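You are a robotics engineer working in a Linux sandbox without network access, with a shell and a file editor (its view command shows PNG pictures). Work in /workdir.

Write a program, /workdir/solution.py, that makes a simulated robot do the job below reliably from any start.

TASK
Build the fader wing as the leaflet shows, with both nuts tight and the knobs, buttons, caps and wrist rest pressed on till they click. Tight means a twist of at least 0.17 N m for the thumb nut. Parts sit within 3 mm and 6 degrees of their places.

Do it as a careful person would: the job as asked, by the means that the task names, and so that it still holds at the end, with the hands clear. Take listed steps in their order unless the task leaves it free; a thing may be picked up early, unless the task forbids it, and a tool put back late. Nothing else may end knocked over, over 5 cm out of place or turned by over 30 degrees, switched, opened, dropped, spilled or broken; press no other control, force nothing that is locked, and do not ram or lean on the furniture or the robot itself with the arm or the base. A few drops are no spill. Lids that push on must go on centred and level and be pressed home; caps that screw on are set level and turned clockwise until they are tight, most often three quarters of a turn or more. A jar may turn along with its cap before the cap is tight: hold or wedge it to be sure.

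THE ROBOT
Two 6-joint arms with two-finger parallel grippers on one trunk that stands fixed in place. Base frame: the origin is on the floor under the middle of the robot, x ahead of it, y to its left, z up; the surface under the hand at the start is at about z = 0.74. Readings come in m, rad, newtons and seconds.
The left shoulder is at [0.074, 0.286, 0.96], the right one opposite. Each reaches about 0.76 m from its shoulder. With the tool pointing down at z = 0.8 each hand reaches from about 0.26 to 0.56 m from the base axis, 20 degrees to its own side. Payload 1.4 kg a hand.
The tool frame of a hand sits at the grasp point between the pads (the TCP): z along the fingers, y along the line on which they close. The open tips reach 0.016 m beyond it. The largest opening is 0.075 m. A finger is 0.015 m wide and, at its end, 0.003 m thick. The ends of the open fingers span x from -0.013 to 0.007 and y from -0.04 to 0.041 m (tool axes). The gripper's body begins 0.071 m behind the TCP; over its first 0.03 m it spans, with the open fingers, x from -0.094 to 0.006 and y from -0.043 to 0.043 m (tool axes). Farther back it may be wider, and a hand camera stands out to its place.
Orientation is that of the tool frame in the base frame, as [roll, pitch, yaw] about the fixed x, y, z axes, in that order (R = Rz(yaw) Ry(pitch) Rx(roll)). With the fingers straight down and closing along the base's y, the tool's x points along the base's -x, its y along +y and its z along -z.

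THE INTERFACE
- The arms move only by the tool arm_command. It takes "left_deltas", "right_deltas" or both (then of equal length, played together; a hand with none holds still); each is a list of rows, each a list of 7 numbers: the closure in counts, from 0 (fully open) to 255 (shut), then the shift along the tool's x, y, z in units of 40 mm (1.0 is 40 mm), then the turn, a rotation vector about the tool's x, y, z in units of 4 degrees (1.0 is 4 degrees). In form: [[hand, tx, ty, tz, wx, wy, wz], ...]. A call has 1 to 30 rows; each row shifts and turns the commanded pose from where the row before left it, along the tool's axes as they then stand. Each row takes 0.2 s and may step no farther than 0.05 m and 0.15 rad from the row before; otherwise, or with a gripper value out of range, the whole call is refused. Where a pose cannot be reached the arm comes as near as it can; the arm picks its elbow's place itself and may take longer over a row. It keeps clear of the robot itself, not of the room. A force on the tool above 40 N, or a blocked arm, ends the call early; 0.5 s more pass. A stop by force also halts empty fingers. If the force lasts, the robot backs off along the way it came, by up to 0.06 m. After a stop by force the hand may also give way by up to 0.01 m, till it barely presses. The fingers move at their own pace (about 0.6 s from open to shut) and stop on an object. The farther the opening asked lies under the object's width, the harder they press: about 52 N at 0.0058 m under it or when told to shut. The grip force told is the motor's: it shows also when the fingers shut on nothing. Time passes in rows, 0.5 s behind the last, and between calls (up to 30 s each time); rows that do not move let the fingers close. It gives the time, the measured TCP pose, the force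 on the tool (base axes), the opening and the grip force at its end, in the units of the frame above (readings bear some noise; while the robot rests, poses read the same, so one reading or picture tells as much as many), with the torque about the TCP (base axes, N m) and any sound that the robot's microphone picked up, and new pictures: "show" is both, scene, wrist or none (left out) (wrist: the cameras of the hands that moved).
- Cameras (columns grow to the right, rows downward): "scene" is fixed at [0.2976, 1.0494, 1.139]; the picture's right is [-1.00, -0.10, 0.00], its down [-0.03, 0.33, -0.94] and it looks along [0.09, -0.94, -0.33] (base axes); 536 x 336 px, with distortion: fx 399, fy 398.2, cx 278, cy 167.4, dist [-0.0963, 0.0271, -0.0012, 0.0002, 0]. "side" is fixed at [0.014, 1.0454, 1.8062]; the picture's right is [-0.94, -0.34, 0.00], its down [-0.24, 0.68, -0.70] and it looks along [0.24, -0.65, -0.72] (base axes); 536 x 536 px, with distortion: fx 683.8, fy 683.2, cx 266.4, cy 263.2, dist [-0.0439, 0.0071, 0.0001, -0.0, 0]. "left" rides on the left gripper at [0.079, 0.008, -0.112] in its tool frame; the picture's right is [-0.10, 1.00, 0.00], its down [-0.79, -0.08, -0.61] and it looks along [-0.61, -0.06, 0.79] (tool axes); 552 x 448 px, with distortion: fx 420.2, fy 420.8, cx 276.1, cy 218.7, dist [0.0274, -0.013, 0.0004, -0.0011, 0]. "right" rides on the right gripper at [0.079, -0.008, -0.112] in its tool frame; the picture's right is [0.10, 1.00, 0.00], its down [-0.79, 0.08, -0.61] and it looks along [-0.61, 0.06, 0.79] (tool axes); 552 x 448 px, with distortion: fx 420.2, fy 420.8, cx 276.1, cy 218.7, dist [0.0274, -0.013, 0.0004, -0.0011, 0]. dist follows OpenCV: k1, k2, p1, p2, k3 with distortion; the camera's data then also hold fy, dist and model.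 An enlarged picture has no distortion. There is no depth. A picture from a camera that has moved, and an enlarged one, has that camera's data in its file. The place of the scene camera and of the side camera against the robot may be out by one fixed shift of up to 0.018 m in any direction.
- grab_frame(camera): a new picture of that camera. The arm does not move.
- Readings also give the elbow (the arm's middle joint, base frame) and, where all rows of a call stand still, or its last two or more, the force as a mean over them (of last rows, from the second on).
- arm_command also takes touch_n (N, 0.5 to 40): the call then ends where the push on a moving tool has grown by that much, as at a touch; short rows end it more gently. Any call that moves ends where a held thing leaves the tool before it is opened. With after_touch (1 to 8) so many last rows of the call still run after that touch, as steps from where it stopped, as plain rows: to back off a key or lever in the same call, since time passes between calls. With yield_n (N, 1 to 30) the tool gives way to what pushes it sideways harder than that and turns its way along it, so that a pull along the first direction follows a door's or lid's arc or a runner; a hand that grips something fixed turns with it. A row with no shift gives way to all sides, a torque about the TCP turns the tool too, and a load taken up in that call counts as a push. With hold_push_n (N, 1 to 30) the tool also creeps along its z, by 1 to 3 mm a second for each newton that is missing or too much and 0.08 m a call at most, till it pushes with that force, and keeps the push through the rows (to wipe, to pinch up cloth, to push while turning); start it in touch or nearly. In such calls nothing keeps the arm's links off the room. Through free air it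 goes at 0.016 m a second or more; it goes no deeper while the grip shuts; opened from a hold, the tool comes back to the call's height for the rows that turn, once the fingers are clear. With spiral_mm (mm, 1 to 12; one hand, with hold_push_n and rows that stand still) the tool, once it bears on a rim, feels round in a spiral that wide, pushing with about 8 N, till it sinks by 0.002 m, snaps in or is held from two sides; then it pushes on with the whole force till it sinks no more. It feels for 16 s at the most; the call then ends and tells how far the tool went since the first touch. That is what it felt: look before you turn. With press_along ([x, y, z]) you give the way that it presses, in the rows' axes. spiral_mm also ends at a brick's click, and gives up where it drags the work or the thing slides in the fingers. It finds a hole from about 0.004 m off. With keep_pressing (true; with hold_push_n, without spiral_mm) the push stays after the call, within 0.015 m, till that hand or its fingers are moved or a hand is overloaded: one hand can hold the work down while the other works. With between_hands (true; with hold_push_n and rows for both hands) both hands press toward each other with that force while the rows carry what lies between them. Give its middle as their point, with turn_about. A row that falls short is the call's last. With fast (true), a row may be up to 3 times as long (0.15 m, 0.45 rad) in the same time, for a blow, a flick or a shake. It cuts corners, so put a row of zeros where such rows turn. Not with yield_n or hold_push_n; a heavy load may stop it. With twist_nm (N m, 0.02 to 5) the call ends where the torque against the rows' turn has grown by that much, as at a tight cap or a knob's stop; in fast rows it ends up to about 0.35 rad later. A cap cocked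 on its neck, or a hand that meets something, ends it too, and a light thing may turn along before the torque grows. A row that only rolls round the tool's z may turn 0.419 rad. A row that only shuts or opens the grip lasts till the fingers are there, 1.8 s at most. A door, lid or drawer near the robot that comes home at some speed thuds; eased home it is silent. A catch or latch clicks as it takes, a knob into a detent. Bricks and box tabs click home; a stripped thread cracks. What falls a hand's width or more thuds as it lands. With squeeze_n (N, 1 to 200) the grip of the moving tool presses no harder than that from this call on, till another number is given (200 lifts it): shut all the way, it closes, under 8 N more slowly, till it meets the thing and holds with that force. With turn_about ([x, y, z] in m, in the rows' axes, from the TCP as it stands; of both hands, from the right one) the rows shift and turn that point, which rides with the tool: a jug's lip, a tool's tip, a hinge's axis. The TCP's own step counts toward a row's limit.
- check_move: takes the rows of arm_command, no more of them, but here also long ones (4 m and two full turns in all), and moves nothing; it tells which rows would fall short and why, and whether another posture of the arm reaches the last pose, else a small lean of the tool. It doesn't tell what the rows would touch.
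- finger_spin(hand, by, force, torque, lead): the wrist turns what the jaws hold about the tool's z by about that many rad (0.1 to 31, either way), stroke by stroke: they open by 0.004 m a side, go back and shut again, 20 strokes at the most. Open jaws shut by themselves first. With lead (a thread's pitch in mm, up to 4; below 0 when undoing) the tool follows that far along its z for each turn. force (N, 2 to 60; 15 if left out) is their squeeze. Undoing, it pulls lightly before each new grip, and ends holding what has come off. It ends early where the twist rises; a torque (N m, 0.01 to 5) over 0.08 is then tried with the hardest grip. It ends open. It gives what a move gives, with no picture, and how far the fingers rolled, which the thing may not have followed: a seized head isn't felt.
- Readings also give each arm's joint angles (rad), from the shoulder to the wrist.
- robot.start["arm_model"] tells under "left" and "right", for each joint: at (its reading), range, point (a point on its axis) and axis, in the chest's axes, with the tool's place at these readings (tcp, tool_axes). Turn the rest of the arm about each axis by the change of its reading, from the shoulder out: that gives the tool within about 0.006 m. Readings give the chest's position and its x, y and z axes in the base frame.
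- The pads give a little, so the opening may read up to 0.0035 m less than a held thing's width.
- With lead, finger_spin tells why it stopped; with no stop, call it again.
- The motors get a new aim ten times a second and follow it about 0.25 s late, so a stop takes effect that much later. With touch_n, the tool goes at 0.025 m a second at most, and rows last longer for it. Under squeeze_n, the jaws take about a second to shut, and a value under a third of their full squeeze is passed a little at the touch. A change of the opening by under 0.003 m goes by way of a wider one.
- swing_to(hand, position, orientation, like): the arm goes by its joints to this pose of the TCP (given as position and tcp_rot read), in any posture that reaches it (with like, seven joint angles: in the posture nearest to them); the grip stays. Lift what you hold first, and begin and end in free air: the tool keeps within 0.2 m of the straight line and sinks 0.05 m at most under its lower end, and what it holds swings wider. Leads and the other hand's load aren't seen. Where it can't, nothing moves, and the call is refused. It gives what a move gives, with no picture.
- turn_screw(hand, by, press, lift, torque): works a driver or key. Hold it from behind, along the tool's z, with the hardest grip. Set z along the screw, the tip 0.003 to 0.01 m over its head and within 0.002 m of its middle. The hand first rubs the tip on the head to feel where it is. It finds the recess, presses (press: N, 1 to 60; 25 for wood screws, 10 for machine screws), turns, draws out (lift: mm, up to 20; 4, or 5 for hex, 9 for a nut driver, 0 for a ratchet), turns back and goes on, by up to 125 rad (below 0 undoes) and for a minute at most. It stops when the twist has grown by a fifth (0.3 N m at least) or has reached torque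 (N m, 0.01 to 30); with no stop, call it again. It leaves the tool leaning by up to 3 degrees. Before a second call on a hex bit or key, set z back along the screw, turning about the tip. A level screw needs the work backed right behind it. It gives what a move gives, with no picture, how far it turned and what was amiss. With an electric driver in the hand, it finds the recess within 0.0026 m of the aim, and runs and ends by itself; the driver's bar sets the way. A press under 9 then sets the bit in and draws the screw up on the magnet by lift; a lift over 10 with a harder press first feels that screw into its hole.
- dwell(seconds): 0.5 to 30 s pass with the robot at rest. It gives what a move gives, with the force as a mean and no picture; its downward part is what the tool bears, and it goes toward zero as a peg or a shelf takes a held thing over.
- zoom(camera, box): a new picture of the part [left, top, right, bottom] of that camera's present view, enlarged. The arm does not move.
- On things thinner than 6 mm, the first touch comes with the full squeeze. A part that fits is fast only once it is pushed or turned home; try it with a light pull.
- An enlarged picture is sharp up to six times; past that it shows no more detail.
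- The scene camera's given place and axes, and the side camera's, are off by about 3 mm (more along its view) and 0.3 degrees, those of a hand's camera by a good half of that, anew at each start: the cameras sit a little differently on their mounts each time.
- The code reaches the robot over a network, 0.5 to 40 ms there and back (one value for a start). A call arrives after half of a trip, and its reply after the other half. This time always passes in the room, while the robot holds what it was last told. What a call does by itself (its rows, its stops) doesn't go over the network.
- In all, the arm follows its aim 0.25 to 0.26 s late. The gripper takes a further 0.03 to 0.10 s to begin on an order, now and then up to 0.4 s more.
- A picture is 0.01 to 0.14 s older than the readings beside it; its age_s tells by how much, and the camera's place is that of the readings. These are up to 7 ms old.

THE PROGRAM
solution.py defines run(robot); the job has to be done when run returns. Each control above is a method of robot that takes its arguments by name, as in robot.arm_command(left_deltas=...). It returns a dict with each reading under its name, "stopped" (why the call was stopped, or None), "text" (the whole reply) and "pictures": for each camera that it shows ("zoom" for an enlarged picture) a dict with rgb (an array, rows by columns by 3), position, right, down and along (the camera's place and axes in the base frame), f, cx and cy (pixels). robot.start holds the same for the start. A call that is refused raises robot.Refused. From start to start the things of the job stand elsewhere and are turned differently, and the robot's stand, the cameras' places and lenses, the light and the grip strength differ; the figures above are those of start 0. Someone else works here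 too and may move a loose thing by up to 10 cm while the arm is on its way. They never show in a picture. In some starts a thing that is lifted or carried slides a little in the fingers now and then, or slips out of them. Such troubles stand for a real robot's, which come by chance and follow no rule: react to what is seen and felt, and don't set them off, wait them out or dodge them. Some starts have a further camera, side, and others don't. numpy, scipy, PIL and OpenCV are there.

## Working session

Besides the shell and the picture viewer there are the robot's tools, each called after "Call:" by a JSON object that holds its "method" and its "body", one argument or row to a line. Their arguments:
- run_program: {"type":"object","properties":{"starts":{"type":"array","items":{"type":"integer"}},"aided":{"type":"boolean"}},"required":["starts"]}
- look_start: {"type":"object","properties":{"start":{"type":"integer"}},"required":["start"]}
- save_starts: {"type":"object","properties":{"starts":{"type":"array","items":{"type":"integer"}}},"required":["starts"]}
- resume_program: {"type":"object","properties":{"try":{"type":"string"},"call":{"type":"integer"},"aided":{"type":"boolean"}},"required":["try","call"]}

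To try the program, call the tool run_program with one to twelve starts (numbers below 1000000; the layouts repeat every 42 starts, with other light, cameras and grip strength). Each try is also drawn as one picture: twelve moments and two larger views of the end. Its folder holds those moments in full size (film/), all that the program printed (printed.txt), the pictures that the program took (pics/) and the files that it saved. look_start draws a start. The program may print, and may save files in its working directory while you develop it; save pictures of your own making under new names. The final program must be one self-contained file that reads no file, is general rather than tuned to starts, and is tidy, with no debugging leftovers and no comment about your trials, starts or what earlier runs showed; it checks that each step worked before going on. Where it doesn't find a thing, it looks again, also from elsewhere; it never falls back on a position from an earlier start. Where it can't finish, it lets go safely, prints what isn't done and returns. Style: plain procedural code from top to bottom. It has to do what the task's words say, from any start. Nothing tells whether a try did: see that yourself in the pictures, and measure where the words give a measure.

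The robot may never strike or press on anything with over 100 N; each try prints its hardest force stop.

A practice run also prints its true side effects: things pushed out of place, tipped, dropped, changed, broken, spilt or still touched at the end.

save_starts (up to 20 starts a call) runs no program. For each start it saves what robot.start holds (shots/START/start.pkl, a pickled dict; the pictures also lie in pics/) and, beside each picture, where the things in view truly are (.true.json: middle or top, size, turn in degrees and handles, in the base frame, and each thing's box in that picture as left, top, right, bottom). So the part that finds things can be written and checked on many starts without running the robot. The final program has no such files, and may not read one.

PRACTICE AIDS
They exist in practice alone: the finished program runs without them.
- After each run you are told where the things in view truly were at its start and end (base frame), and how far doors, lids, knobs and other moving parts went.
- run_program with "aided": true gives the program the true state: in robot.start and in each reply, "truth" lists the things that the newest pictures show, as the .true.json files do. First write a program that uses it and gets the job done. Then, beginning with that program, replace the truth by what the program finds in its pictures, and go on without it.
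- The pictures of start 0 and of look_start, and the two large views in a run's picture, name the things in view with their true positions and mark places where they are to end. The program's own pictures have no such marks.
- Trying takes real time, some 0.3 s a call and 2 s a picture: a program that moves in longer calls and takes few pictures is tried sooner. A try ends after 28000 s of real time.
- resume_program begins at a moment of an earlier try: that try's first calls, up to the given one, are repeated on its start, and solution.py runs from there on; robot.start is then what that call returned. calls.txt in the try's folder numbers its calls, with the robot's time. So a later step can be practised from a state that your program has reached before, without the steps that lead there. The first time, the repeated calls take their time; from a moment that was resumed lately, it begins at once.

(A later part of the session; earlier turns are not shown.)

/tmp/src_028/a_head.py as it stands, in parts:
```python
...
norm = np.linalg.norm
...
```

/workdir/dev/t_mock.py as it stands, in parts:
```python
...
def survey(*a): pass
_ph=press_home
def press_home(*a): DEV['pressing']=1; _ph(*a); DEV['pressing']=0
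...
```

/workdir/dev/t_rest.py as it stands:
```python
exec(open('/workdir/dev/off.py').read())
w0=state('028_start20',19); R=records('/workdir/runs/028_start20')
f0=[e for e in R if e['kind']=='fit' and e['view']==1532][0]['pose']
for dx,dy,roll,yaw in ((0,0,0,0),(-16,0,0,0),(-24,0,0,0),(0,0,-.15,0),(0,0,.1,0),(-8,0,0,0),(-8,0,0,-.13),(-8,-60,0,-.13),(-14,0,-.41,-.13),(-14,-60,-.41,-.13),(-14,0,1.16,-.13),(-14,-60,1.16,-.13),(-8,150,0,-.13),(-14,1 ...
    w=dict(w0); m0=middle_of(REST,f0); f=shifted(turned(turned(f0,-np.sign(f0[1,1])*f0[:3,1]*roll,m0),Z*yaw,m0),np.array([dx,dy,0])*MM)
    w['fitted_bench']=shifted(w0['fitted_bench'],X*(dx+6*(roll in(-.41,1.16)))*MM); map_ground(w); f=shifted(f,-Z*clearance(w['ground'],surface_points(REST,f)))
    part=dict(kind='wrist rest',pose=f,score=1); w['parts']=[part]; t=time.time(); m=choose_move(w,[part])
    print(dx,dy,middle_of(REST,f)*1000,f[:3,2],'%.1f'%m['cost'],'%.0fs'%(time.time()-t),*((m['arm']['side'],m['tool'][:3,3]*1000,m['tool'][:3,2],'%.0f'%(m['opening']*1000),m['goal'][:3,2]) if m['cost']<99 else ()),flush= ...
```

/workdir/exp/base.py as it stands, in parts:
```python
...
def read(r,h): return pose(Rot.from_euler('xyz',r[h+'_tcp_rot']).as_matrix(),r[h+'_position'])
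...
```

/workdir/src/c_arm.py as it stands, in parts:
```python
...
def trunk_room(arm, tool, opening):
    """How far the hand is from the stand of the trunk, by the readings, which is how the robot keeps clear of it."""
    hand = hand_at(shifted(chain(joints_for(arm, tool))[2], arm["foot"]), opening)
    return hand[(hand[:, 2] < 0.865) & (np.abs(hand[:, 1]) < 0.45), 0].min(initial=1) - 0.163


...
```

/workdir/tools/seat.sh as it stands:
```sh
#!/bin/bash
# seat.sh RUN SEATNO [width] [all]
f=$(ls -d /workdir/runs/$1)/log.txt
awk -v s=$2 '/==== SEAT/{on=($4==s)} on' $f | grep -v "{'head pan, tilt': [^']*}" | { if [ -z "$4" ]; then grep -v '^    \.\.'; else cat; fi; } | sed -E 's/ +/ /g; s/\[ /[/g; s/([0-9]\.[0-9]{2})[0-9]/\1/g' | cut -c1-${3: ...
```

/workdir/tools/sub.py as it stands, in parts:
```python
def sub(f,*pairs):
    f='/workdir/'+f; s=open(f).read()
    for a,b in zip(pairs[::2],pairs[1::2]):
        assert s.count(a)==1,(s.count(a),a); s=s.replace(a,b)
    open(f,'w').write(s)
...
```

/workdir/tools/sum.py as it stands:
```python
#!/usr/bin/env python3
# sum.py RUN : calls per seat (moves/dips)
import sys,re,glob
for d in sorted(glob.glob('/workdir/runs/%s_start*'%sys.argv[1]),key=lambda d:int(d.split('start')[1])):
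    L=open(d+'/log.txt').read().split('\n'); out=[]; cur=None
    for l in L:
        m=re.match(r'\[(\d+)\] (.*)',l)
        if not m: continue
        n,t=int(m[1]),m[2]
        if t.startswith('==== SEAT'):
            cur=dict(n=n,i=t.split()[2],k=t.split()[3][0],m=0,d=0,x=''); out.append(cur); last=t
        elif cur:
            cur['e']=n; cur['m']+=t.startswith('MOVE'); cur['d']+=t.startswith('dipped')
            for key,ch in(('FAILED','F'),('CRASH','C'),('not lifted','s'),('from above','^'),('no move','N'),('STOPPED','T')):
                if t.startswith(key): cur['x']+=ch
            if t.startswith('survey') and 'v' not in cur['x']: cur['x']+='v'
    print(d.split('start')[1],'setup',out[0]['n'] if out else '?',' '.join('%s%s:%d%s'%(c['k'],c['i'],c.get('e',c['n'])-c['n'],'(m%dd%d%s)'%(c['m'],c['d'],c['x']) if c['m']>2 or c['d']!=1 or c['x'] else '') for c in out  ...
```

```bash
cd /workdir && cat > /tmp/e4.py <<'E'
exec(open('tools/sub.py').read())
sub('src/c_arm.py','''    """How far the hand is from the stand of the trunk, by the readings, which is how the robot keeps clear of it."""
''','''    """How far the hand is from the trunk's stand and the arm's foot, by the readings, as the robot itself reckons it."""
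''','''    return hand[(hand[:, 2] < 0.865) & (np.abs(hand[:, 1]) < 0.45), 0].min(initial=1) - 0.163
''','''    from_stand = hand[(hand[:, 2] < 0.865) & (np.abs(hand[:, 1]) < 0.45), 0].min(initial=1) - 0.163
    return min(from_stand, norm((hand - arm["foot"])[:, :2], axis=1).min() - 0.055)
''')
E
python3 /tmp/e4.py; python3 dev/t_rest.py | head -6; tools/build.sh dev/main.py; sed -i 's/^_ph=press_home/def in_view(view,points,border=4): return np.ones(len(points),bool)\n_ph=press_home/' dev/t_mock.py; (timeout 400 python3 dev/t_mock.py 0 2>&1 | grep -i "====\|FAILED\|error\|Trace\|line " | tr '\n' ' ' | cut -c1-1500); rm -rf /tmp/src_029; cp -r src /tmp/src_029
```

```text
0 0 [219.4 348.  754.9] [-0.4 -0.   0.9] 6.0 2s left [218.8 331.5 772.1] [-0.1  0.3 -0.9] 40 [0. 0. 1.]
-16 0 [203.4 348.  754.9] [-0.4 -0.   0.9] 9.4 1s left [211.7 266.4 774.2] [-0.3 -0.  -1. ] 44 [0. 0. 1.]
-24 0 [195.4 348.  754.9] [-0.4 -0.   0.9] inf 1s
0 0 [219.4 348.  755.6] [-0.3 -0.   1. ] 4.2 2s left [221.2 333.2 773.3] [-0.2  0.2 -1. ] 45 [0. 0. 1.]
0 0 [219.4 348.  755.6] [-0.5 -0.1  0.9] 6.5 1s left [219.4 333.  772.6] [-0.2  0.2 -1. ] 49 [0. 0. 1.]
-8 0 [211.4 348.  754.9] [-0.4 -0.   0.9] 7.0 1s left [210.6 355.6 771.6] [-0.3  0.3 -0.9] 44 [-0. -0.  1.]
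2012 solution.py
==== fader ==== fader ==== fader ==== fader ==== plate Traceback (most recent call last):   File "/workdir/dev/t_mock.py", line 30, in <module>   File "/workdir/src/h_work.py", line 536, in fit_next_part   File "/workdir/src/h_work.py", line 108, in approach   File "/workdir/src/h_work.py", line 74, in locate   File "/workdir/src/h_work.py", line 38, in relocate   File "/workdir/src/h_work.py", line 29, in follow   File "/workdir/dev/t_mock.py", line 18, in slide   File "/workdir/src/d_vision.py", line 184, in slide ValueError: operands could not be broadcast together with shapes (11,11) (11,0) (11,11)  
Traceback (most recent call last):
  File "/workdir/dev/t_rest.py", line 8, in <module>
    print(dx,dy,middle_of(REST,f)*1000,f[:3,2],'%.1f'%m['cost'],'%.0fs'%(time.time()-t),*((m['arm']['side'],m['tool'][:3,3]*1000,m['tool'][:3,2],'%.0f'%(m['opening']*1000),m['goal'][:3,2]) if m['cost']<99 else ()),flush=True)
    ~~~~~^^^^^^^^^^^^^^^^^^^^^^^^^^^^^^^^^^^^^^^^^^^^^^^^^^^^^^^^^^^^^^^^^^^^^^^^^^^^^^^^^^^^^^^^^^^^^^^^^^^^^^^^^^^^^^^^^^^^^^^^^^^^^^^^^^^^^^^^^^^^^^^^^^^^^^^^^^^^^^^^^^^^^^^^^^^^^^^^^^^^^^^^^^^^^^^^^^^^^^^^^^^^^^^^^^^^^^^^
BrokenPipeError: [Errno 32] Broken pipe
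Exception ignored on flushing sys.stdout:
BrokenPipeError: [Errno 32] Broken pipe
```

```bash
cd /workdir && sed -i '/^def in_view/d' dev/t_mock.py; (timeout 400 python3 dev/t_mock.py 0 2>&1 | grep -i "====\|FAILED\|error\|Trace\|line " | tr '\n' ' ' | cut -c1-1500)
```

```text
==== fader ==== fader ==== fader ==== fader ==== plate ==== nut FAILED ==== nut FAILED ==== button FAILED ==== button FAILED ==== button ==== button FAILED ==== red knob FAILED ==== yellow knob FAILED ==== green knob ==== blue knob FAILED ==== cap ==== cap FAILED ==== cap FAILED ==== cap ==== wrist rest 
```

```bash
cd /workdir && timeout 400 python3 dev/t_mock.py 0 2>&1 | sed -n '/==== button/,/==== green/p' | grep -v "chassis\|held\|wiggled\|stem\|pressed" | cut -c1-130 | head -50; grep -n "def zoom" -A8 tools/dry.py | cut -c1-200
```

```text
==== button
MOVE button left seat_goals 0.364 [204. 151. 740.] z [-0.2 -0.  -1. ]
locate button 0.900 [0. 0. 0. 0. 0. 0.] tilt 0 1
locate button 0.900 [0. 0. 0. 0. 0. 0.] tilt 0 1
FAILED
==== button
MOVE button right board_goals 0.037 [ 377.  -288.   740.1] z [-0. -0. -1.]
locate button 0.900 [0. 0. 0. 0. 0. 0.] tilt 0 1
  sag -0.000
grip 1.279 opening 34.000 width 14.000 16.000
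aside 0.037 [270.   0. 749.] tilt 0
FAILED
==== button
MOVE button left seat_goals 0.013 [270.    0.  749.1] z [ 0.  0. -1.]
locate button 0.900 [0. 0. 0. 0. 0. 0.] tilt 0 1
  sag -0.000
grip 1.203 opening 34.000 width 14.000 16.000
dipped 0 [-0.8  0.3  3.5  2.8 19.3  0. ]
  inspect 0.900 [0. 0. 0. 0. 0. 0.]
  off [0. 0. 0.] True
==== button
MOVE button right board_goals 0.762 [534.9 -57.  749.1] z [ 0.3  0.  -0.9]
locate button 0.900 [0. 0. 0. 0. 0. 0.] tilt 0 1
locate button 0.900 [0. 0. 0. 0. 0. 0.] tilt 0 1
FAILED
==== red knob
MOVE red knob left seat_goals 0.649 [ 199. -188.  740.] z [-0.2 -0.2 -0.9]
locate red knob 0.900 [0. 0. 0. 0. 0. 0.] tilt 0 1
locate red knob 0.900 [0. 0. 0. 0. 0. 0.] tilt 0 1
FAILED
==== yellow knob
FAILED
==== green knob
28:    def zoom(s,camera,box): s.pics+=1; return {'pictures':{'zoom':s.start['pictures'][camera]},'truth':s.start['truth']}
29-os.makedirs('/tmp/dry',exist_ok=True);os.chdir('/tmp/dry')
30-for n in sys.argv[1:]:
31-    if os.path.exists('log.txt'): os.remove('log.txt')
32-    r=R(n); runpy.run_path('/workdir/solution.py')['run'](r); print('start',n,'calls',r.calls,'rows',r.rows,'pics',r.pics)
```

Call:
{"method": "run_program", "body": {
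  "starts": [20,29,62,63,64,65,66,67,68,69,70,71]
}}

```text
start 20: the program ran to its end; ended at 2818 s after 1501 calls; force stops 2, the hardest at 40 N; side effects: none; picture: runs/029_start20/film.png
truly, at the start (base frame, m): fader wing chassis middle [0.39, 0.13, 0.775], turned -90.0 degrees; face plate middle [0.425, 0.4, 0.758], turned -90.0 degrees; motor fader middle [0.475, -0.045, 0.768], turned -88.0 degrees; motor fader middle [0.475, -0.1, 0.768], turned -93.0 degrees; motor fader middle [0.507, -0.291, 0.765], turned -138.0 degrees; motor fader middle [0.405, -0.207, 0.768], turned -87.0 degrees; wrist rest middle [0.207, 0.347, 0.756], turned 98.0 degrees; fader cap middle [0.266, -0.259, 0.756], turned 106.0 degrees; mute button middle [0.213, 0.005, 0.746], turned -56.0 degrees; green knob middle [0.273, -0.045, 0.758], turned -90.0 degrees; fader cap middle [0.209, 0.192, 0.746], turned -146.0 degrees; mute button middle [0.323, -0.1, 0.755], turned -94.0 degrees; red knob middle [0.204, -0.236, 0.748], turned -96.0 degrees; fader cap middle [0.428, -0.276, 0.753], turned -175.0 degrees; mute button middle [0.284, -0.203, 0.755], turned -37.0 degrees; blue knob middle [0.237, -0.071, 0.758], turned 15.0 degrees
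truly, at the end (base frame, m): fader wing chassis middle [0.39, 0.13, 0.775], turned -90.0 degrees; face plate middle [0.404, 0.129, 0.791], turned -90.0 degrees; motor fader middle [0.36, 0.184, 0.778], turned -90.0 degrees; motor fader middle [0.359, 0.112, 0.778], turned -90.0 degrees; motor fader middle [0.359, 0.076, 0.778], turned -90.0 degrees; motor fader middle [0.359, 0.148, 0.778], turned -90.0 degrees; wrist rest middle [0.279, 0.13, 0.78], turned 90.0 degrees; fader cap middle [0.344, 0.184, 0.794], turned -90.0 degrees; mute button middle [0.453, 0.076, 0.792], turned -89.0 degrees; green knob middle [0.489, 0.112, 0.795], turned -58.0 degrees; fader cap middle [0.343, 0.076, 0.794], turned -90.0 degrees; mute button middle [0.453, 0.184, 0.792], turned -90.0 degrees; red knob middle [0.489, 0.184, 0.795], turned -158.0 degrees; fader cap middle [0.343, 0.148, 0.794], turned 90.0 degrees; mute button middle [0.453, 0.148, 0.792], turned 0.0 degrees; blue knob middle [0.489, 0.076, 0.795], turned 76.0 degrees

start 29: the program ran to its end; ended at 2794 s after 1466 calls; force stops 2, the hardest at 40 N; side effects: none; picture: runs/029_start29/film.png
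truly, at the start (base frame, m): fader wing chassis middle [0.39, 0.13, 0.775], turned -90.0 degrees; face plate middle [0.424, 0.4, 0.758], turned -90.0 degrees; motor fader middle [0.475, -0.045, 0.768], turned -88.0 degrees; motor fader middle [0.475, -0.1, 0.768], turned -93.0 degrees; motor fader middle [0.475, -0.155, 0.768], turned -89.0 degrees; motor fader middle [0.502, -0.289, 0.765], turned -22.0 degrees; wrist rest middle [0.271, 0.4, 0.759], turned -90.0 degrees; fader cap middle [0.332, -0.288, 0.747], turned -66.0 degrees; mute button middle [0.232, 0.207, 0.755], turned -118.0 degrees; green knob middle [0.438, -0.348, 0.749], turned -28.0 degrees; fader cap middle [0.656, -0.12, 0.747], turned -141.0 degrees; mute button middle [0.315, -0.326, 0.746], turned 102.0 degrees; red knob middle [0.402, -0.255, 0.758], turned 157.0 degrees; fader cap middle [0.255, -0.26, 0.756], turned 69.0 degrees; mute button middle [0.294, -0.262, 0.755], turned 9.0 degrees; blue knob middle [0.271, -0.202, 0.758], turned 111.0 degrees
truly, at the end (base frame, m): fader wing chassis middle [0.39, 0.13, 0.775], turned -90.0 degrees; face plate middle [0.404, 0.129, 0.791], turned -90.0 degrees; motor fader middle [0.359, 0.184, 0.778], turned -90.0 degrees; motor fader middle [0.36, 0.148, 0.778], turned -90.0 degrees; motor fader middle [0.36, 0.112, 0.778], turned -90.0 degrees; motor fader middle [0.36, 0.076, 0.778], turned -90.0 degrees; wrist rest middle [0.279, 0.13, 0.78], turned 90.0 degrees; fader cap middle [0.344, 0.112, 0.794], turned 90.0 degrees; mute button middle [0.453, 0.184, 0.792], turned -90.0 degrees; green knob middle [0.489, 0.112, 0.795], turned -24.0 degrees; fader cap middle [0.344, 0.076, 0.794], turned -90.0 degrees; mute button middle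 [0.453, 0.112, 0.792], turned 90.0 degrees; red knob middle [0.489, 0.184, 0.795], turned 164.0 degrees; fader cap middle [0.343, 0.184, 0.794], turned -90.0 degrees; mute button middle [0.453, 0.148, 0.792], turned 90.0 degrees; blue knob middle [0.489, 0.076, 0.795], turned 157.0 degrees

start 62: the program ran to its end; ended at 3070 s after 1606 calls; force stops 3, the hardest at 40 N; side effects: none; picture: runs/029_start62/film.png
truly, at the start (base frame, m): fader wing chassis middle [0.39, 0.13, 0.775], turned -90.0 degrees; face plate middle [0.425, 0.4, 0.758], turned -90.0 degrees; motor fader middle [0.475, -0.045, 0.768], turned -88.0 degrees; motor fader middle [0.475, -0.1, 0.768], turned -93.0 degrees; motor fader middle [0.507, -0.291, 0.765], turned -138.0 degrees; motor fader middle [0.405, -0.207, 0.768], turned -87.0 degrees; wrist rest middle [0.207, 0.347, 0.756], turned 98.0 degrees; fader cap middle [0.266, -0.259, 0.756], turned 106.0 degrees; mute button middle [0.213, 0.005, 0.746], turned -56.0 degrees; green knob middle [0.273, -0.045, 0.758], turned -90.0 degrees; fader cap middle [0.209, 0.192, 0.746], turned -146.0 degrees; mute button middle [0.323, -0.1, 0.755], turned -94.0 degrees; red knob middle [0.204, -0.236, 0.748], turned -96.0 degrees; fader cap middle [0.428, -0.276, 0.753], turned -175.0 degrees; mute button middle [0.284, -0.203, 0.755], turned -37.0 degrees; blue knob middle [0.237, -0.071, 0.758], turned 15.0 degrees
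truly, at the end (base frame, m): fader wing chassis middle [0.39, 0.13, 0.775], turned -90.0 degrees; face plate middle [0.404, 0.129, 0.791], turned -90.0 degrees; motor fader middle [0.36, 0.184, 0.778], turned -90.0 degrees; motor fader middle [0.36, 0.112, 0.778], turned -90.0 degrees; motor fader middle [0.36, 0.076, 0.778], turned -90.0 degrees; motor fader middle [0.36, 0.148, 0.778], turned -90.0 degrees; wrist rest middle [0.279, 0.13, 0.78], turned 90.0 degrees; fader cap middle [0.344, 0.184, 0.794], turned -90.0 degrees; mute button middle [0.453, 0.148, 0.792], turned -90.0 degrees; green knob middle [0.489, 0.112, 0.795], turned -61.0 degrees; fader cap middle [0.344, 0.076, 0.794], turned 90.0 degrees; mute button middle [0.453, 0.184, 0.792], turned 0.0 degrees; red knob middle [0.489, 0.184, 0.795], turned -154.0 degrees; fader cap middle [0.344, 0.148, 0.794], turned 90.0 degrees; mute button middle [0.453, 0.112, 0.792], turned 0.0 degrees; blue knob middle [0.489, 0.076, 0.795], turned 73.0 degrees

start 63: the program ran to its end; ended at 2481 s after 1341 calls; force stops 1, the hardest at 40 N; side effects: none; picture: runs/029_start63/film.png
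truly, at the start (base frame, m): fader wing chassis middle [0.39, 0.23, 0.775], turned -90.0 degrees; face plate middle [0.425, 0.5, 0.758], turned -90.0 degrees; motor fader middle [0.475, 0.055, 0.768], turned -88.0 degrees; motor fader middle [0.457, -0.237, 0.759], turned 91.0 degrees; motor fader middle [0.475, -0.055, 0.768], turned -89.0 degrees; motor fader middle [0.475, -0.11, 0.768], turned -92.0 degrees; wrist rest middle [0.24, 0.575, 0.759], turned -85.0 degrees; fader cap middle [0.3, -0.248, 0.747], turned 141.0 degrees; mute button middle [0.405, -0.147, 0.755], turned 94.0 degrees; green knob middle [0.234, 0.301, 0.758], turned 48.0 degrees; fader cap middle [0.234, -0.153, 0.756], turned -151.0 degrees; mute button middle [0.257, -0.211, 0.746], turned 141.0 degrees; red knob middle [0.36, -0.203, 0.749], turned -153.0 degrees; fader cap middle [0.452, -0.18, 0.752], turned -36.0 degrees; mute button middle [0.196, -0.123, 0.746], turned 136.0 degrees; blue knob middle [0.214, 0.244, 0.748], turned 93.0 degrees
truly, at the end (base frame, m): fader wing chassis middle [0.39, 0.23, 0.775], turned -90.0 degrees; face plate middle [0.405, 0.23, 0.791], turned -90.0 degrees; motor fader middle [0.36, 0.284, 0.778], turned -90.0 degrees; motor fader middle [0.36, 0.176, 0.778], turned -90.0 degrees; motor fader middle [0.36, 0.248, 0.778], turned -90.0 degrees; motor fader middle [0.36, 0.212, 0.778], turned -90.0 degrees; wrist rest middle [0.279, 0.23, 0.78], turned 90.0 degrees; fader cap middle [0.344, 0.248, 0.794], turned 90.0 degrees; mute button middle [0.453, 0.248, 0.792], turned 180.0 degrees; green knob middle [0.489, 0.212, 0.795], turned -13.0 degrees; fader cap middle [0.344, 0.284, 0.794], turned -91.0 degrees; mute button middle [0.453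, 0.212, 0.792], turned -90.0 degrees; red knob middle [0.489, 0.284, 0.795], turned -83.0 degrees; fader cap middle [0.344, 0.212, 0.794], turned -91.0 degrees; mute button middle [0.453, 0.176, 0.792], turned -90.0 degrees; blue knob middle [0.489, 0.176, 0.795], turned -65.0 degrees

start 64: the program ran to its end; ended at 4190 s after 2549 calls; force stops 1, the hardest at 40 N; side effects: none; picture: runs/029_start64/film.png
truly, at the start (base frame, m): fader wing chassis middle [0.39, 0.23, 0.775], turned -90.0 degrees; face plate middle [0.424, 0.5, 0.758], turned -90.0 degrees; motor fader middle [0.538, 0.063, 0.768], turned 177.0 degrees; motor fader middle [0.496, -0.13, 0.768], turned 134.0 degrees; motor fader middle [0.475, -0.055, 0.768], turned -89.0 degrees; motor fader middle [0.35, -0.225, 0.759], turned -179.0 degrees; wrist rest middle [0.224, 0.497, 0.759], turned -75.0 degrees; fader cap middle [0.203, 0.046, 0.747], turned 49.0 degrees; mute button middle [0.543, 0.249, 0.755], turned 92.0 degrees; green knob middle [0.541, 0.196, 0.758], turned -89.0 degrees; mute button middle [0.465, -0.236, 0.746], turned -140.0 degrees; red knob middle [0.303, -0.223, 0.749], turned 62.0 degrees; fader cap middle [0.236, -0.14, 0.756], turned -110.0 degrees; mute button middle [0.338, -0.112, 0.755], turned -173.0 degrees; blue knob middle [0.211, -0.093, 0.748], turned -87.0 degrees; fader cap middle [0.252, -0.197, 0.747], turned 100.0 degrees
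truly, at the end (base frame, m): fader wing chassis middle [0.39, 0.23, 0.775], turned -90.0 degrees; face plate middle [0.405, 0.23, 0.791], turned -90.0 degrees; motor fader middle [0.36, 0.248, 0.778], turned -90.0 degrees; motor fader middle [0.36, 0.176, 0.778], turned -90.0 degrees; motor fader middle [0.359, 0.284, 0.778], turned -90.0 degrees; motor fader middle [0.359, 0.212, 0.778], turned -90.0 degrees; wrist rest middle [0.279, 0.23, 0.78], turned 90.0 degrees; fader cap middle [0.344, 0.176, 0.794], turned 90.0 degrees; mute button middle [0.453, 0.248, 0.792], turned 90.0 degrees; green knob middle [0.489, 0.212, 0.795], turned -88.0 degrees; fader cap middle [0.343, 0.284, 0.794], turned 90.0 degrees; mute button middle [0.453, 0.212, 0.792], turned -90.0 degrees; red knob middle [0.489, 0.284, 0.795], turned 122.0 degrees; fader cap middle [0.344, 0.248, 0.794], turned -90.0 degrees; mute button middle [0.453, 0.284, 0.792], turned -90.0 degrees; blue knob middle [0.489, 0.176, 0.795], turned 127.0 degrees

start 65: the program ran to its end; ended at 2793 s after 1468 calls; force stops 5, the hardest at 40 N; side effects: none; picture: runs/029_start65/film.png
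truly, at the start (base frame, m): fader wing chassis middle [0.44, 0.18, 0.775], turned -90.0 degrees; face plate middle [0.475, 0.45, 0.758], turned -90.0 degrees; motor fader middle [0.356, -0.295, 0.759], turned 54.0 degrees; motor fader middle [0.525, -0.05, 0.768], turned -93.0 degrees; motor fader middle [0.525, -0.105, 0.768], turned -89.0 degrees; motor fader middle [0.525, -0.16, 0.768], turned -92.0 degrees; wrist rest middle [0.321, 0.45, 0.759], turned -90.0 degrees; fader cap middle [0.621, -0.171, 0.747], turned 10.0 degrees; mute button middle [0.506, -0.277, 0.746], turned 149.0 degrees; green knob middle [0.363, -0.153, 0.758], turned -152.0 degrees; fader cap middle [0.248, -0.031, 0.747], turned 31.0 degrees; mute button middle [0.287, 0.165, 0.755], turned 91.0 degrees; red knob middle [0.28, 0.085, 0.758], turned -119.0 degrees; fader cap middle [0.575, -0.195, 0.756], turned -67.0 degrees; mute button middle [0.266, -0.089, 0.748], turned -158.0 degrees; blue knob middle [0.471, -0.202, 0.758], turned 83.0 degrees
truly, at the end (base frame, m): fader wing chassis middle [0.44, 0.18, 0.775], turned -90.0 degrees; face plate middle [0.454, 0.18, 0.791], turned -90.0 degrees; motor fader middle [0.41, 0.126, 0.778], turned -90.0 degrees; motor fader middle [0.409, 0.198, 0.778], turned -90.0 degrees; motor fader middle [0.409, 0.234, 0.778], turned -90.0 degrees; motor fader middle [0.409, 0.162, 0.778], turned -90.0 degrees; wrist rest middle [0.329, 0.18, 0.78], turned 90.0 degrees; fader cap middle [0.394, 0.126, 0.794], turned 90.0 degrees; mute button middle [0.503, 0.162, 0.792], turned -90.0 degrees; green knob middle [0.539, 0.162, 0.795], turned -121.0 degrees; fader cap middle [0.393, 0.234, 0.794], turned 90.0 degrees; mute button middle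 [0.503, 0.234, 0.792], turned 0.0 degrees; red knob middle [0.539, 0.234, 0.795], turned -62.0 degrees; fader cap middle [0.393, 0.162, 0.794], turned 90.0 degrees; mute button middle [0.503, 0.126, 0.792], turned -180.0 degrees; blue knob middle [0.539, 0.126, 0.795], turned 165.0 degrees

start 66: the program ran to its end; ended at 3199 s after 1643 calls; force stops 2, the hardest at 40 N; side effects: none; picture: runs/029_start66/film.png
truly, at the start (base frame, m): fader wing chassis middle [0.44, 0.13, 0.775], turned -90.0 degrees; face plate middle [0.475, 0.4, 0.758], turned -90.0 degrees; motor fader middle [0.525, -0.045, 0.768], turned -88.0 degrees; motor fader middle [0.525, -0.1, 0.768], turned -93.0 degrees; motor fader middle [0.528, -0.327, 0.759], turned -84.0 degrees; motor fader middle [0.525, -0.21, 0.768], turned -92.0 degrees; wrist rest middle [0.275, 0.233, 0.758], turned -86.0 degrees; fader cap middle [0.285, -0.262, 0.756], turned 38.0 degrees; mute button middle [0.26, -0.195, 0.748], turned 13.0 degrees; green knob middle [0.259, 0.015, 0.748], turned -92.0 degrees; fader cap middle [0.257, -0.052, 0.747], turned 57.0 degrees; mute button middle [0.676, -0.17, 0.746], turned -12.0 degrees; red knob middle [0.325, -0.247, 0.758], turned 140.0 degrees; fader cap middle [0.437, -0.202, 0.756], turned 158.0 degrees; mute button middle [0.508, -0.266, 0.755], turned 43.0 degrees; blue knob middle [0.622, -0.202, 0.748], turned 99.0 degrees
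truly, at the end (base frame, m): fader wing chassis middle [0.44, 0.13, 0.775], turned -90.0 degrees; face plate middle [0.454, 0.13, 0.791], turned -90.0 degrees; motor fader middle [0.41, 0.184, 0.778], turned -90.0 degrees; motor fader middle [0.41, 0.076, 0.778], turned -90.0 degrees; motor fader middle [0.409, 0.148, 0.778], turned -90.0 degrees; motor fader middle [0.409, 0.112, 0.778], turned -90.0 degrees; wrist rest middle [0.329, 0.13, 0.78], turned -90.0 degrees; fader cap middle [0.394, 0.076, 0.794], turned -91.0 degrees; mute button middle [0.503, 0.112, 0.792], turned -90.0 degrees; green knob middle [0.539, 0.112, 0.795], turned 162.0 degrees; fader cap middle [0.394, 0.184, 0.794], turned 90.0 degrees; mute button middle [0.503, 0.148, 0.792], turned 180.0 degrees; red knob middle [0.539, 0.184, 0.795], turned -146.0 degrees; fader cap middle [0.393, 0.112, 0.794], turned -90.0 degrees; mute button middle [0.503, 0.184, 0.792], turned 90.0 degrees; blue knob middle [0.539, 0.076, 0.795], turned 0.0 degrees

start 67: the program ran to its end; ended at 2451 s after 1316 calls; force stops 1, the hardest at 40 N; side effects: none; picture: runs/029_start67/film.png
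truly, at the start (base frame, m): fader wing chassis middle [0.44, 0.28, 0.775], turned -90.0 degrees; face plate middle [0.474, 0.55, 0.758], turned -90.0 degrees; motor fader middle [0.525, 0.105, 0.768], turned -88.0 degrees; motor fader middle [0.525, 0.05, 0.768], turned -93.0 degrees; motor fader middle [0.371, -0.056, 0.768], turned -95.0 degrees; motor fader middle [0.434, -0.202, 0.759], turned -167.0 degrees; wrist rest middle [0.287, 0.585, 0.759], turned -71.0 degrees; fader cap middle [0.273, 0.378, 0.753], turned 47.0 degrees; mute button middle [0.25, -0.122, 0.746], turned -59.0 degrees; green knob middle [0.257, 0.155, 0.749], turned -28.0 degrees; fader cap middle [0.599, 0.02, 0.756], turned -1.0 degrees; mute button middle [0.472, -0.046, 0.755], turned -66.0 degrees; red knob middle [0.604, -0.143, 0.749], turned -83.0 degrees; fader cap middle [0.482, -0.163, 0.747], turned 163.0 degrees; mute button middle [0.246, 0.036, 0.746], turned 10.0 degrees; blue knob middle [0.363, -0.182, 0.749], turned -43.0 degrees
truly, at the end (base frame, m): fader wing chassis middle [0.44, 0.28, 0.775], turned -90.0 degrees; face plate middle [0.454, 0.281, 0.791], turned -90.0 degrees; motor fader middle [0.41, 0.298, 0.778], turned -90.0 degrees; motor fader middle [0.41, 0.262, 0.778], turned -90.0 degrees; motor fader middle [0.41, 0.334, 0.778], turned -90.0 degrees; motor fader middle [0.409, 0.226, 0.778], turned -90.0 degrees; wrist rest middle [0.329, 0.28, 0.78], turned 90.0 degrees; fader cap middle [0.393, 0.226, 0.794], turned 89.0 degrees; mute button middle [0.503, 0.298, 0.792], turned 180.0 degrees; green knob middle [0.539, 0.262, 0.795], turned 96.0 degrees; fader cap middle [0.394, 0.262, 0.794], turned 90.0 degrees; mute button middle [0.503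, 0.262, 0.792], turned 0.0 degrees; red knob middle [0.539, 0.334, 0.795], turned -47.0 degrees; fader cap middle [0.394, 0.334, 0.794], turned -91.0 degrees; mute button middle [0.503, 0.334, 0.792], turned 90.0 degrees; blue knob middle [0.539, 0.226, 0.795], turned 3.0 degrees

start 68: the program ran to its end; ended at 2543 s after 1363 calls; force stops 1, the hardest at 40 N; side effects: none; picture: runs/029_start68/film.png
truly, at the start (base frame, m): fader wing chassis middle [0.44, 0.28, 0.775], turned -90.0 degrees; face plate middle [0.474, 0.55, 0.758], turned -90.0 degrees; motor fader middle [0.512, -0.162, 0.759], turned 73.0 degrees; motor fader middle [0.525, 0.05, 0.768], turned -93.0 degrees; motor fader middle [0.525, -0.005, 0.768], turned -89.0 degrees; motor fader middle [0.527, -0.049, 0.768], turned -87.0 degrees; wrist rest middle [0.321, 0.55, 0.759], turned -90.0 degrees; fader cap middle [0.307, -0.096, 0.756], turned 85.0 degrees; mute button middle [0.26, -0.05, 0.746], turned -173.0 degrees; green knob middle [0.247, 0.153, 0.749], turned 90.0 degrees; fader cap middle [0.264, 0.122, 0.746], turned 136.0 degrees; mute button middle [0.245, 0.227, 0.746], turned 105.0 degrees; red knob middle [0.464, -0.093, 0.758], turned -74.0 degrees; fader cap middle [0.283, 0.291, 0.756], turned -122.0 degrees; mute button middle [0.329, -0.161, 0.746], turned -17.0 degrees; blue knob middle [0.284, -0.171, 0.749], turned 174.0 degrees
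truly, at the end (base frame, m): fader wing chassis middle [0.44, 0.28, 0.775], turned -90.0 degrees; face plate middle [0.454, 0.28, 0.791], turned -90.0 degrees; motor fader middle [0.41, 0.226, 0.778], turned -90.0 degrees; motor fader middle [0.41, 0.334, 0.778], turned -90.0 degrees; motor fader middle [0.409, 0.298, 0.778], turned -90.0 degrees; motor fader middle [0.41, 0.262, 0.778], turned -90.0 degrees; wrist rest middle [0.329, 0.28, 0.78], turned 90.0 degrees; fader cap middle [0.393, 0.298, 0.794], turned 89.0 degrees; mute button middle [0.503, 0.298, 0.792], turned 90.0 degrees; green knob middle [0.539, 0.262, 0.795], turned 167.0 degrees; fader cap middle [0.394, 0.226, 0.794], turned -91.0 degrees; mute button middle [0.503, 0.334, 0.792], turned -90.0 degrees; red knob middle [0.539, 0.334, 0.795], turned -34.0 degrees; fader cap middle [0.394, 0.334, 0.794], turned -91.0 degrees; mute button middle [0.503, 0.262, 0.792], turned 90.0 degrees; blue knob middle [0.539, 0.226, 0.795], turned -142.0 degrees

start 69: the program ran to its end; ended at 2558 s after 1367 calls; force stops 1, the hardest at 40 N; side effects: none; picture: runs/029_start69/film.png
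truly, at the start (base frame, m): fader wing chassis middle [0.44, 0.23, 0.775], turned -90.0 degrees; face plate middle [0.475, 0.5, 0.758], turned -90.0 degrees; motor fader middle [0.254, 0.127, 0.759], turned 7.0 degrees; motor fader middle [0.516, -0.205, 0.764], turned 163.0 degrees; motor fader middle [0.441, -0.243, 0.759], turned 142.0 degrees; motor fader middle [0.525, -0.11, 0.768], turned -92.0 degrees; wrist rest middle [0.321, 0.5, 0.759], turned -90.0 degrees; fader cap middle [0.425, 0.055, 0.756], turned -95.0 degrees; mute button middle [0.392, -0.146, 0.755], turned 4.0 degrees; green knob middle [0.256, 0.044, 0.748], turned 94.0 degrees; fader cap middle [0.266, 0.012, 0.747], turned 75.0 degrees; mute button middle [0.373, 0.0, 0.755], turned -94.0 degrees; red knob middle [0.579, -0.19, 0.748], turned 180.0 degrees; fader cap middle [0.598, 0.025, 0.756], turned -173.0 degrees; mute button middle [0.269, -0.19, 0.746], turned -175.0 degrees; blue knob middle [0.336, -0.19, 0.748], turned 179.0 degrees
truly, at the end (base frame, m): fader wing chassis middle [0.44, 0.23, 0.775], turned -90.0 degrees; face plate middle [0.455, 0.23, 0.791], turned -90.0 degrees; motor fader middle [0.409, 0.284, 0.778], turned -90.0 degrees; motor fader middle [0.41, 0.176, 0.778], turned -90.0 degrees; motor fader middle [0.409, 0.212, 0.778], turned -90.0 degrees; motor fader middle [0.41, 0.248, 0.778], turned -90.0 degrees; wrist rest middle [0.329, 0.23, 0.78], turned 90.0 degrees; fader cap middle [0.393, 0.284, 0.794], turned -90.0 degrees; mute button middle [0.503, 0.176, 0.792], turned 90.0 degrees; green knob middle [0.539, 0.212, 0.795], turned 62.0 degrees; fader cap middle [0.394, 0.248, 0.794], turned 90.0 degrees; mute button middle [0.503, 0.284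, 0.792], turned 180.0 degrees; red knob middle [0.539, 0.284, 0.795], turned 141.0 degrees; fader cap middle [0.394, 0.176, 0.794], turned 89.0 degrees; mute button middle [0.503, 0.212, 0.792], turned -90.0 degrees; blue knob middle [0.539, 0.176, 0.795], turned 63.0 degrees

start 70: the program ran to its end; ended at 5297 s after 3166 calls; force stops 2, the hardest at 40 N; side effects: none; picture: runs/029_start70/film.png
truly, at the start (base frame, m): fader wing chassis middle [0.44, 0.28, 0.775], turned -90.0 degrees; face plate middle [0.474, 0.55, 0.758], turned -90.0 degrees; motor fader middle [0.589, 0.135, 0.768], turned 179.0 degrees; motor fader middle [0.525, 0.05, 0.768], turned -93.0 degrees; motor fader middle [0.518, -0.189, 0.759], turned 50.0 degrees; motor fader middle [0.632, -0.095, 0.748], turned 175.0 degrees; wrist rest middle [0.301, 0.526, 0.759], turned -90.0 degrees; fader cap middle [0.382, -0.086, 0.756], turned -20.0 degrees; mute button middle [0.261, -0.048, 0.748], turned 10.0 degrees; green knob middle [0.243, -0.1, 0.749], turned -48.0 degrees; fader cap middle [0.438, -0.045, 0.756], turned -82.0 degrees; mute button middle [0.254, 0.109, 0.746], turned 73.0 degrees; red knob middle [0.246, 0.164, 0.749], turned -177.0 degrees; fader cap middle [0.426, -0.19, 0.747], turned -85.0 degrees; mute button middle [0.611, -0.001, 0.751], turned -135.0 degrees; blue knob middle [0.302, -0.116, 0.758], turned 169.0 degrees
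truly, at the end (base frame, m): fader wing chassis middle [0.44, 0.28, 0.775], turned -90.0 degrees; face plate middle [0.455, 0.281, 0.791], turned -90.0 degrees; motor fader middle [0.409, 0.262, 0.778], turned -90.0 degrees; motor fader middle [0.409, 0.334, 0.778], turned -90.0 degrees; motor fader middle [0.409, 0.298, 0.778], turned -90.0 degrees; motor fader middle [0.675, -0.03, 0.748], turned -179.0 degrees; wrist rest middle [0.301, 0.526, 0.759], turned -90.0 degrees; fader cap middle [0.393, 0.334, 0.794], turned 90.0 degrees; mute button middle [0.503, 0.226, 0.792], turned 180.0 degrees; green knob middle [0.539, 0.262, 0.795], turned -162.0 degrees; fader cap middle [0.393, 0.298, 0.794], turned -90.0 degrees; mute button middle [0.503, 0.298, 0.792], turned 0.0 degrees; red knob middle [0.539, 0.334, 0.795], turned 7.0 degrees; fader cap middle [0.393, 0.224, 0.792], turned -91.0 degrees; mute button middle [0.503, 0.334, 0.792], turned 0.0 degrees; blue knob middle [0.539, 0.226, 0.795], turned -154.0 degrees
failed fader
failed cap

start 71: the program ran to its end; ended at 2659 s after 1387 calls; force stops 2, the hardest at 40 N; side effects: none; picture: runs/029_start71/film.png
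truly, at the start (base frame, m): fader wing chassis middle [0.39, 0.13, 0.775], turned -90.0 degrees; face plate middle [0.425, 0.4, 0.758], turned -90.0 degrees; motor fader middle [0.475, -0.045, 0.768], turned -88.0 degrees; motor fader middle [0.475, -0.1, 0.768], turned -93.0 degrees; motor fader middle [0.475, -0.155, 0.768], turned -89.0 degrees; motor fader middle [0.502, -0.289, 0.765], turned -22.0 degrees; wrist rest middle [0.271, 0.4, 0.759], turned -90.0 degrees; fader cap middle [0.332, -0.288, 0.747], turned -66.0 degrees; mute button middle [0.232, 0.207, 0.755], turned -118.0 degrees; green knob middle [0.438, -0.348, 0.749], turned -28.0 degrees; fader cap middle [0.656, -0.12, 0.747], turned -141.0 degrees; mute button middle [0.315, -0.326, 0.746], turned 102.0 degrees; red knob middle [0.402, -0.255, 0.758], turned 157.0 degrees; fader cap middle [0.255, -0.26, 0.756], turned 69.0 degrees; mute button middle [0.294, -0.262, 0.755], turned 9.0 degrees; blue knob middle [0.271, -0.202, 0.758], turned 111.0 degrees
truly, at the end (base frame, m): fader wing chassis middle [0.39, 0.13, 0.775], turned -90.0 degrees; face plate middle [0.405, 0.13, 0.791], turned -90.0 degrees; motor fader middle [0.36, 0.184, 0.778], turned -90.0 degrees; motor fader middle [0.36, 0.148, 0.778], turned -90.0 degrees; motor fader middle [0.36, 0.112, 0.778], turned -90.0 degrees; motor fader middle [0.36, 0.076, 0.778], turned -90.0 degrees; wrist rest middle [0.279, 0.13, 0.78], turned 90.0 degrees; fader cap middle [0.344, 0.112, 0.794], turned 90.0 degrees; mute button middle [0.453, 0.184, 0.792], turned -90.0 degrees; green knob middle [0.489, 0.112, 0.795], turned -30.0 degrees; fader cap middle [0.344, 0.076, 0.794], turned -91.0 degrees; mute button middle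 [0.453, 0.076, 0.792], turned -180.0 degrees; red knob middle [0.489, 0.184, 0.795], turned 158.0 degrees; fader cap middle [0.344, 0.184, 0.794], turned 90.0 degrees; mute button middle [0.453, 0.148, 0.792], turned 90.0 degrees; blue knob middle [0.489, 0.076, 0.795], turned 157.0 degrees
```

```bash
cd /workdir; python3 tools/sum.py 029 | cut -c1-300; grep -c "'pop'\|crack\|CRASH" runs/029*/log.txt | grep -v ":0"; grep -h "heard" runs/029*/log.txt | grep -v "'snap'" | cut -c1-120;  tools/seat.sh 029_start70 3 150 | grep -v "sag\|survey" | head -70
```

```text
20 setup 181 f0:45 f1:64 f2:58 f3:65 p4:33 n5:158 n6:159 b7:46(m2d1v) b8:31 b9:57 b10:44 r11:80(m3d1) y12:58 g13:39 b14:40 c15:69 c16:54 c17:75(m3d1) c18:77(m3d1) w19:66(m3d1^) | t 2698 cpu 218 wall 3565 MB 239
29 setup 204 f0:35 f1:44 f2:53 f3:59 p4:38 n5:163(m2d2) n6:158(m2d2) b7:31 b8:51 b9:53 b10:59 r11:54 y12:49 g13:51 b14:36 c15:54 c16:47 c17:62 c18:82(m3d1) w19:81(m1d3^) | t 2653 cpu 195 wall 3572 MB 231
62 setup 188 f0:43 f1:61 f2:57 f3:63 p4:31 n5:135 n6:149 b7:37 b8:35 b9:37 b10:50 r11:70(m3d1) y12:57 g13:32 b14:31 c15:59 c16:56 c17:91(m3d1) c18:85(m3d1) w19:237(m3d9^) | t 2631 cpu 225 wall 3442 MB 227
63 setup 184 f0:38 f1:39 f2:39 f3:80 p4:31 n5:145 n6:147 b7:47 b8:29 b9:34 b10:67(m3d1) r11:31 y12:37 g13:31 b14:73(m3d1) c15:37 c16:60 c17:66 c18:77(m3d1) w19:47(m1d1^) | t 2397 cpu 179 wall 3319 MB 229
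64 setup 579 f0:35 f1:37 f2:55 f3:93(m2d2) p4:32 n5:152 n6:775(m5d2v) b7:26 b8:42 b9:61 b10:48(m3d1) r11:34 y12:30 g13:35 b14:73(m3d1) c15:68(m2d1v) c16:32 c17:29 c18:25 w19:286(m3d11^) | t 3688 cpu 645 wall 5255 MB 232
65 setup 240 f0:60 f1:37 f2:62 f3:62 p4:36 n5:158(m3d1v) n6:144 b7:26 b8:39 b9:48 b10:82(m3d1) r11:37 y12:92(m3d1) g13:31 b14:51 c15:25 c16:56 c17:54 c18:57 w19:69(m1d2^) | t 2670 cpu 250 wall 3721 MB 230
66 setup 230 f0:42 f1:77(m2d2) f2:61 f3:123(m2d4) p4:36 n5:141 n6:136 b7:58 b8:54 b9:96(m4d1v) b10:84(m3d1) r11:61 y12:31 g13:75(m3d1) b14:90(m3d1) c15:38 c16:52 c17:60 c18:47 w19:49(m1d1^) | t 3111 cpu 270 wall 3947 MB 235
67 setup 217 f0:45 f1:36 f2:37 f3:54 p4:39 n5:140 n6:140 b7:37 b8:30 b9:28 b10:78(m3d1) r11:56 y12:32 g13:36 b14:35 c15:62 c16:55 c17:62 c18:48 w19:47(m1d1^) | t 2367 cpu 215 wall 3206 MB 228
68 setup 232 f0:38 f1:39 f2:70 f3:71 p4:38 n5:146 n6:151 b7:35 b8:36 b9:32 b10:59 r11:42 y12:60 g13:34 b14:29 c15:45(m2d1v) c16:36 c17:52 c18:73(m3d1) w19:43(m1d1^) | t 2467 cpu 196 wall 3319 MB 228
69 setup 237 f0:72(m3d1sv) f1:56 f2:57 f3:61 p4:35 n5:135 n6:143 b7:32 b8:38 b9:28 b10:27 r11:60 y12:59 g13:79(m3d1) b14:65 c15:29 c16:30 c17:30 c18:57 w19:35(m1d1^) | t 2492 cpu 208 wall 3339 MB 234
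70 setup 226 f0:37 f1:56 f2:42 f3:164(m12d0vNF) p4:38 n5:138 n6:143 b7:28 b8:28 b9:33 b10:71(m3d1) r11:45 y12:39 g13:32 b14:39 c15:37 c16:32 c17:30 c18:1906(m7d6^^^^^vF) w19:0(m0d0T) | t 5279 cpu 679 wall 6928 MB 239
71 setup 214 f0:39 f1:36 f2:59 f3:56 p4:38 n5:148 n6:135 b7:33 b8:50 b9:54 b10:50 r11:53 y12:53 g13:56 b14:36 c15:48 c16:50 c17:53 c18:61 w19:63(m1d2^) | t 2546 cpu 216 wall 3421 MB 227
[361] ==== SEAT 3 fader t 659.90 cpu 84.59 wall 1024.94 MB 183
[361] MOVE fader right board_goals 11.15 [602.2 -96.4 747.8] z [0.8 -0. -0.6]
[366] locate fader 0.86 [2.8 0.5 0.6 0.2 -0.2 24.6] tilt 89 1
[371] grip 4.69 opening 25.00 width 25.20 7.00
[373] MOVE fader right board_goals 12.41 [605. -95.9 747.8] z [0.5 0.5 -0.7]
[376] locate fader 0.54 [73.7 88.4 -3.7 1108. -1274.2 1120.1] tilt 0 3
[377] locate fader 0.52 [133.5 221.5 -5.2 2093.5 -2342.2 -0.2] tilt 90 3
[384] fit fader 0.85 1.00 [649.5 -39.3 747.8] tilt 90
[384] MOVE fader left board_goals 12.58 [631.1 -39.1 747.8] z [0.5 -0.6 -0.6]
[390] locate fader 0.86 [-1.8 -0.1 -4. -0.1 -0.1 -1.3] tilt 90 3
[395] grip 4.05 opening 50.00 width 49.90 21.50
[397] MOVE fader right board_goals 12.91 [629.3 -39.2 747.8] z [0.5 0.6 -0.6]
[404] locate fader 0.96 [3.4 1.2 0.2 -0.1 -0.2 12.1] tilt 89 1
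[409] grip 4.72 opening 50.00 width 49.90 21.50
[411] MOVE fader left board_goals 14.08 [632.6 -38. 747.8] z [0.5 -0.6 -0.6]
[418] locate fader 0.89 [-3.3 -0.4 -4.1 0.1 0.2 -10.2] tilt 90 3
[423] grip 4.30 opening 50.00 width 49.90 21.50
[425] MOVE fader right board_goals 14.43 [629.4 -38.3 747.7] z [0.5 0.6 -0.6]
[432] locate fader 0.96 [3.1 0.7 0.4 -0.1 -0.2 13. ] tilt 89 1
[437] grip 4.55 opening 50.00 width 49.90 21.50
[439] MOVE fader right board_goals 15.06 [632.4 -37.7 747.8] z [0.6 0.5 -0.6]
[442] locate fader 0.96 [0.6 0. -0.1 -0.1 0. -3.9] tilt 89 1
[449] grip 13.57 opening 35.50 width 36.00 7.00
[451] MOVE fader left board_goals 15.60 [633.1 -37.7 747.8] z [0.5 -0.6 -0.6]
[458] locate fader 0.90 [-3.7 -0.6 -4. 0.1 0.2 -9. ] tilt 90 3
[463] grip 4.75 opening 50.00 width 49.90 21.50
[465] MOVE fader right board_goals 14.43 [629.4 -38.3 747.8] z [0.7 0.2 -0.7]
[472] locate fader 0.96 [6.7 1.3 0.4 0.2 -0.3 7.9] tilt 89 1
[475] locate fader 0.95 [12.9 2.8 -0. -0.2 -0. 250.4] tilt 89 1
[475] MOVE fader left board_goals 12.57 [649. -34.2 747.8] z [0.6 -0.5 -0.6]
[482] locate fader 0.88 [-39.6 94.8 3.7 3047.2 744.1 -135.1] tilt 94 1
[482] MOVE button right board_goals 5.23 [601.1 3.3 744. ] z [0.4 0.6 -0.7]
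[489] locate button 0.94 [-2.8 -3.8 0.9 5.8 16.6 40.1] tilt 26 1
[494] grip 4.20 opening 28.00 width 28.10 16.00
[496] MOVE button left board_goals 5.57 [598.3 -0.5 744.1] z [0.3 -0.7 -0.7]
[503] locate button 0.85 [-2.3 -3.4 -3.5 35.9 21.4 22.4] tilt 27 3
[516] grip 3.74 opening 28.00 width 15.10 16.00
[518] held 0.75 [-6.7 0.1 3.9 6.5 94.5 -7.4] width 15.10
[518] aside 1.46 [324.6 60.2 753.3] tilt 28
[522] held 0.86 [0. -0.4 -0.1 -0.7 0.3 -1. ] width 15.10
[525] no move
[525] FAILED fader
```

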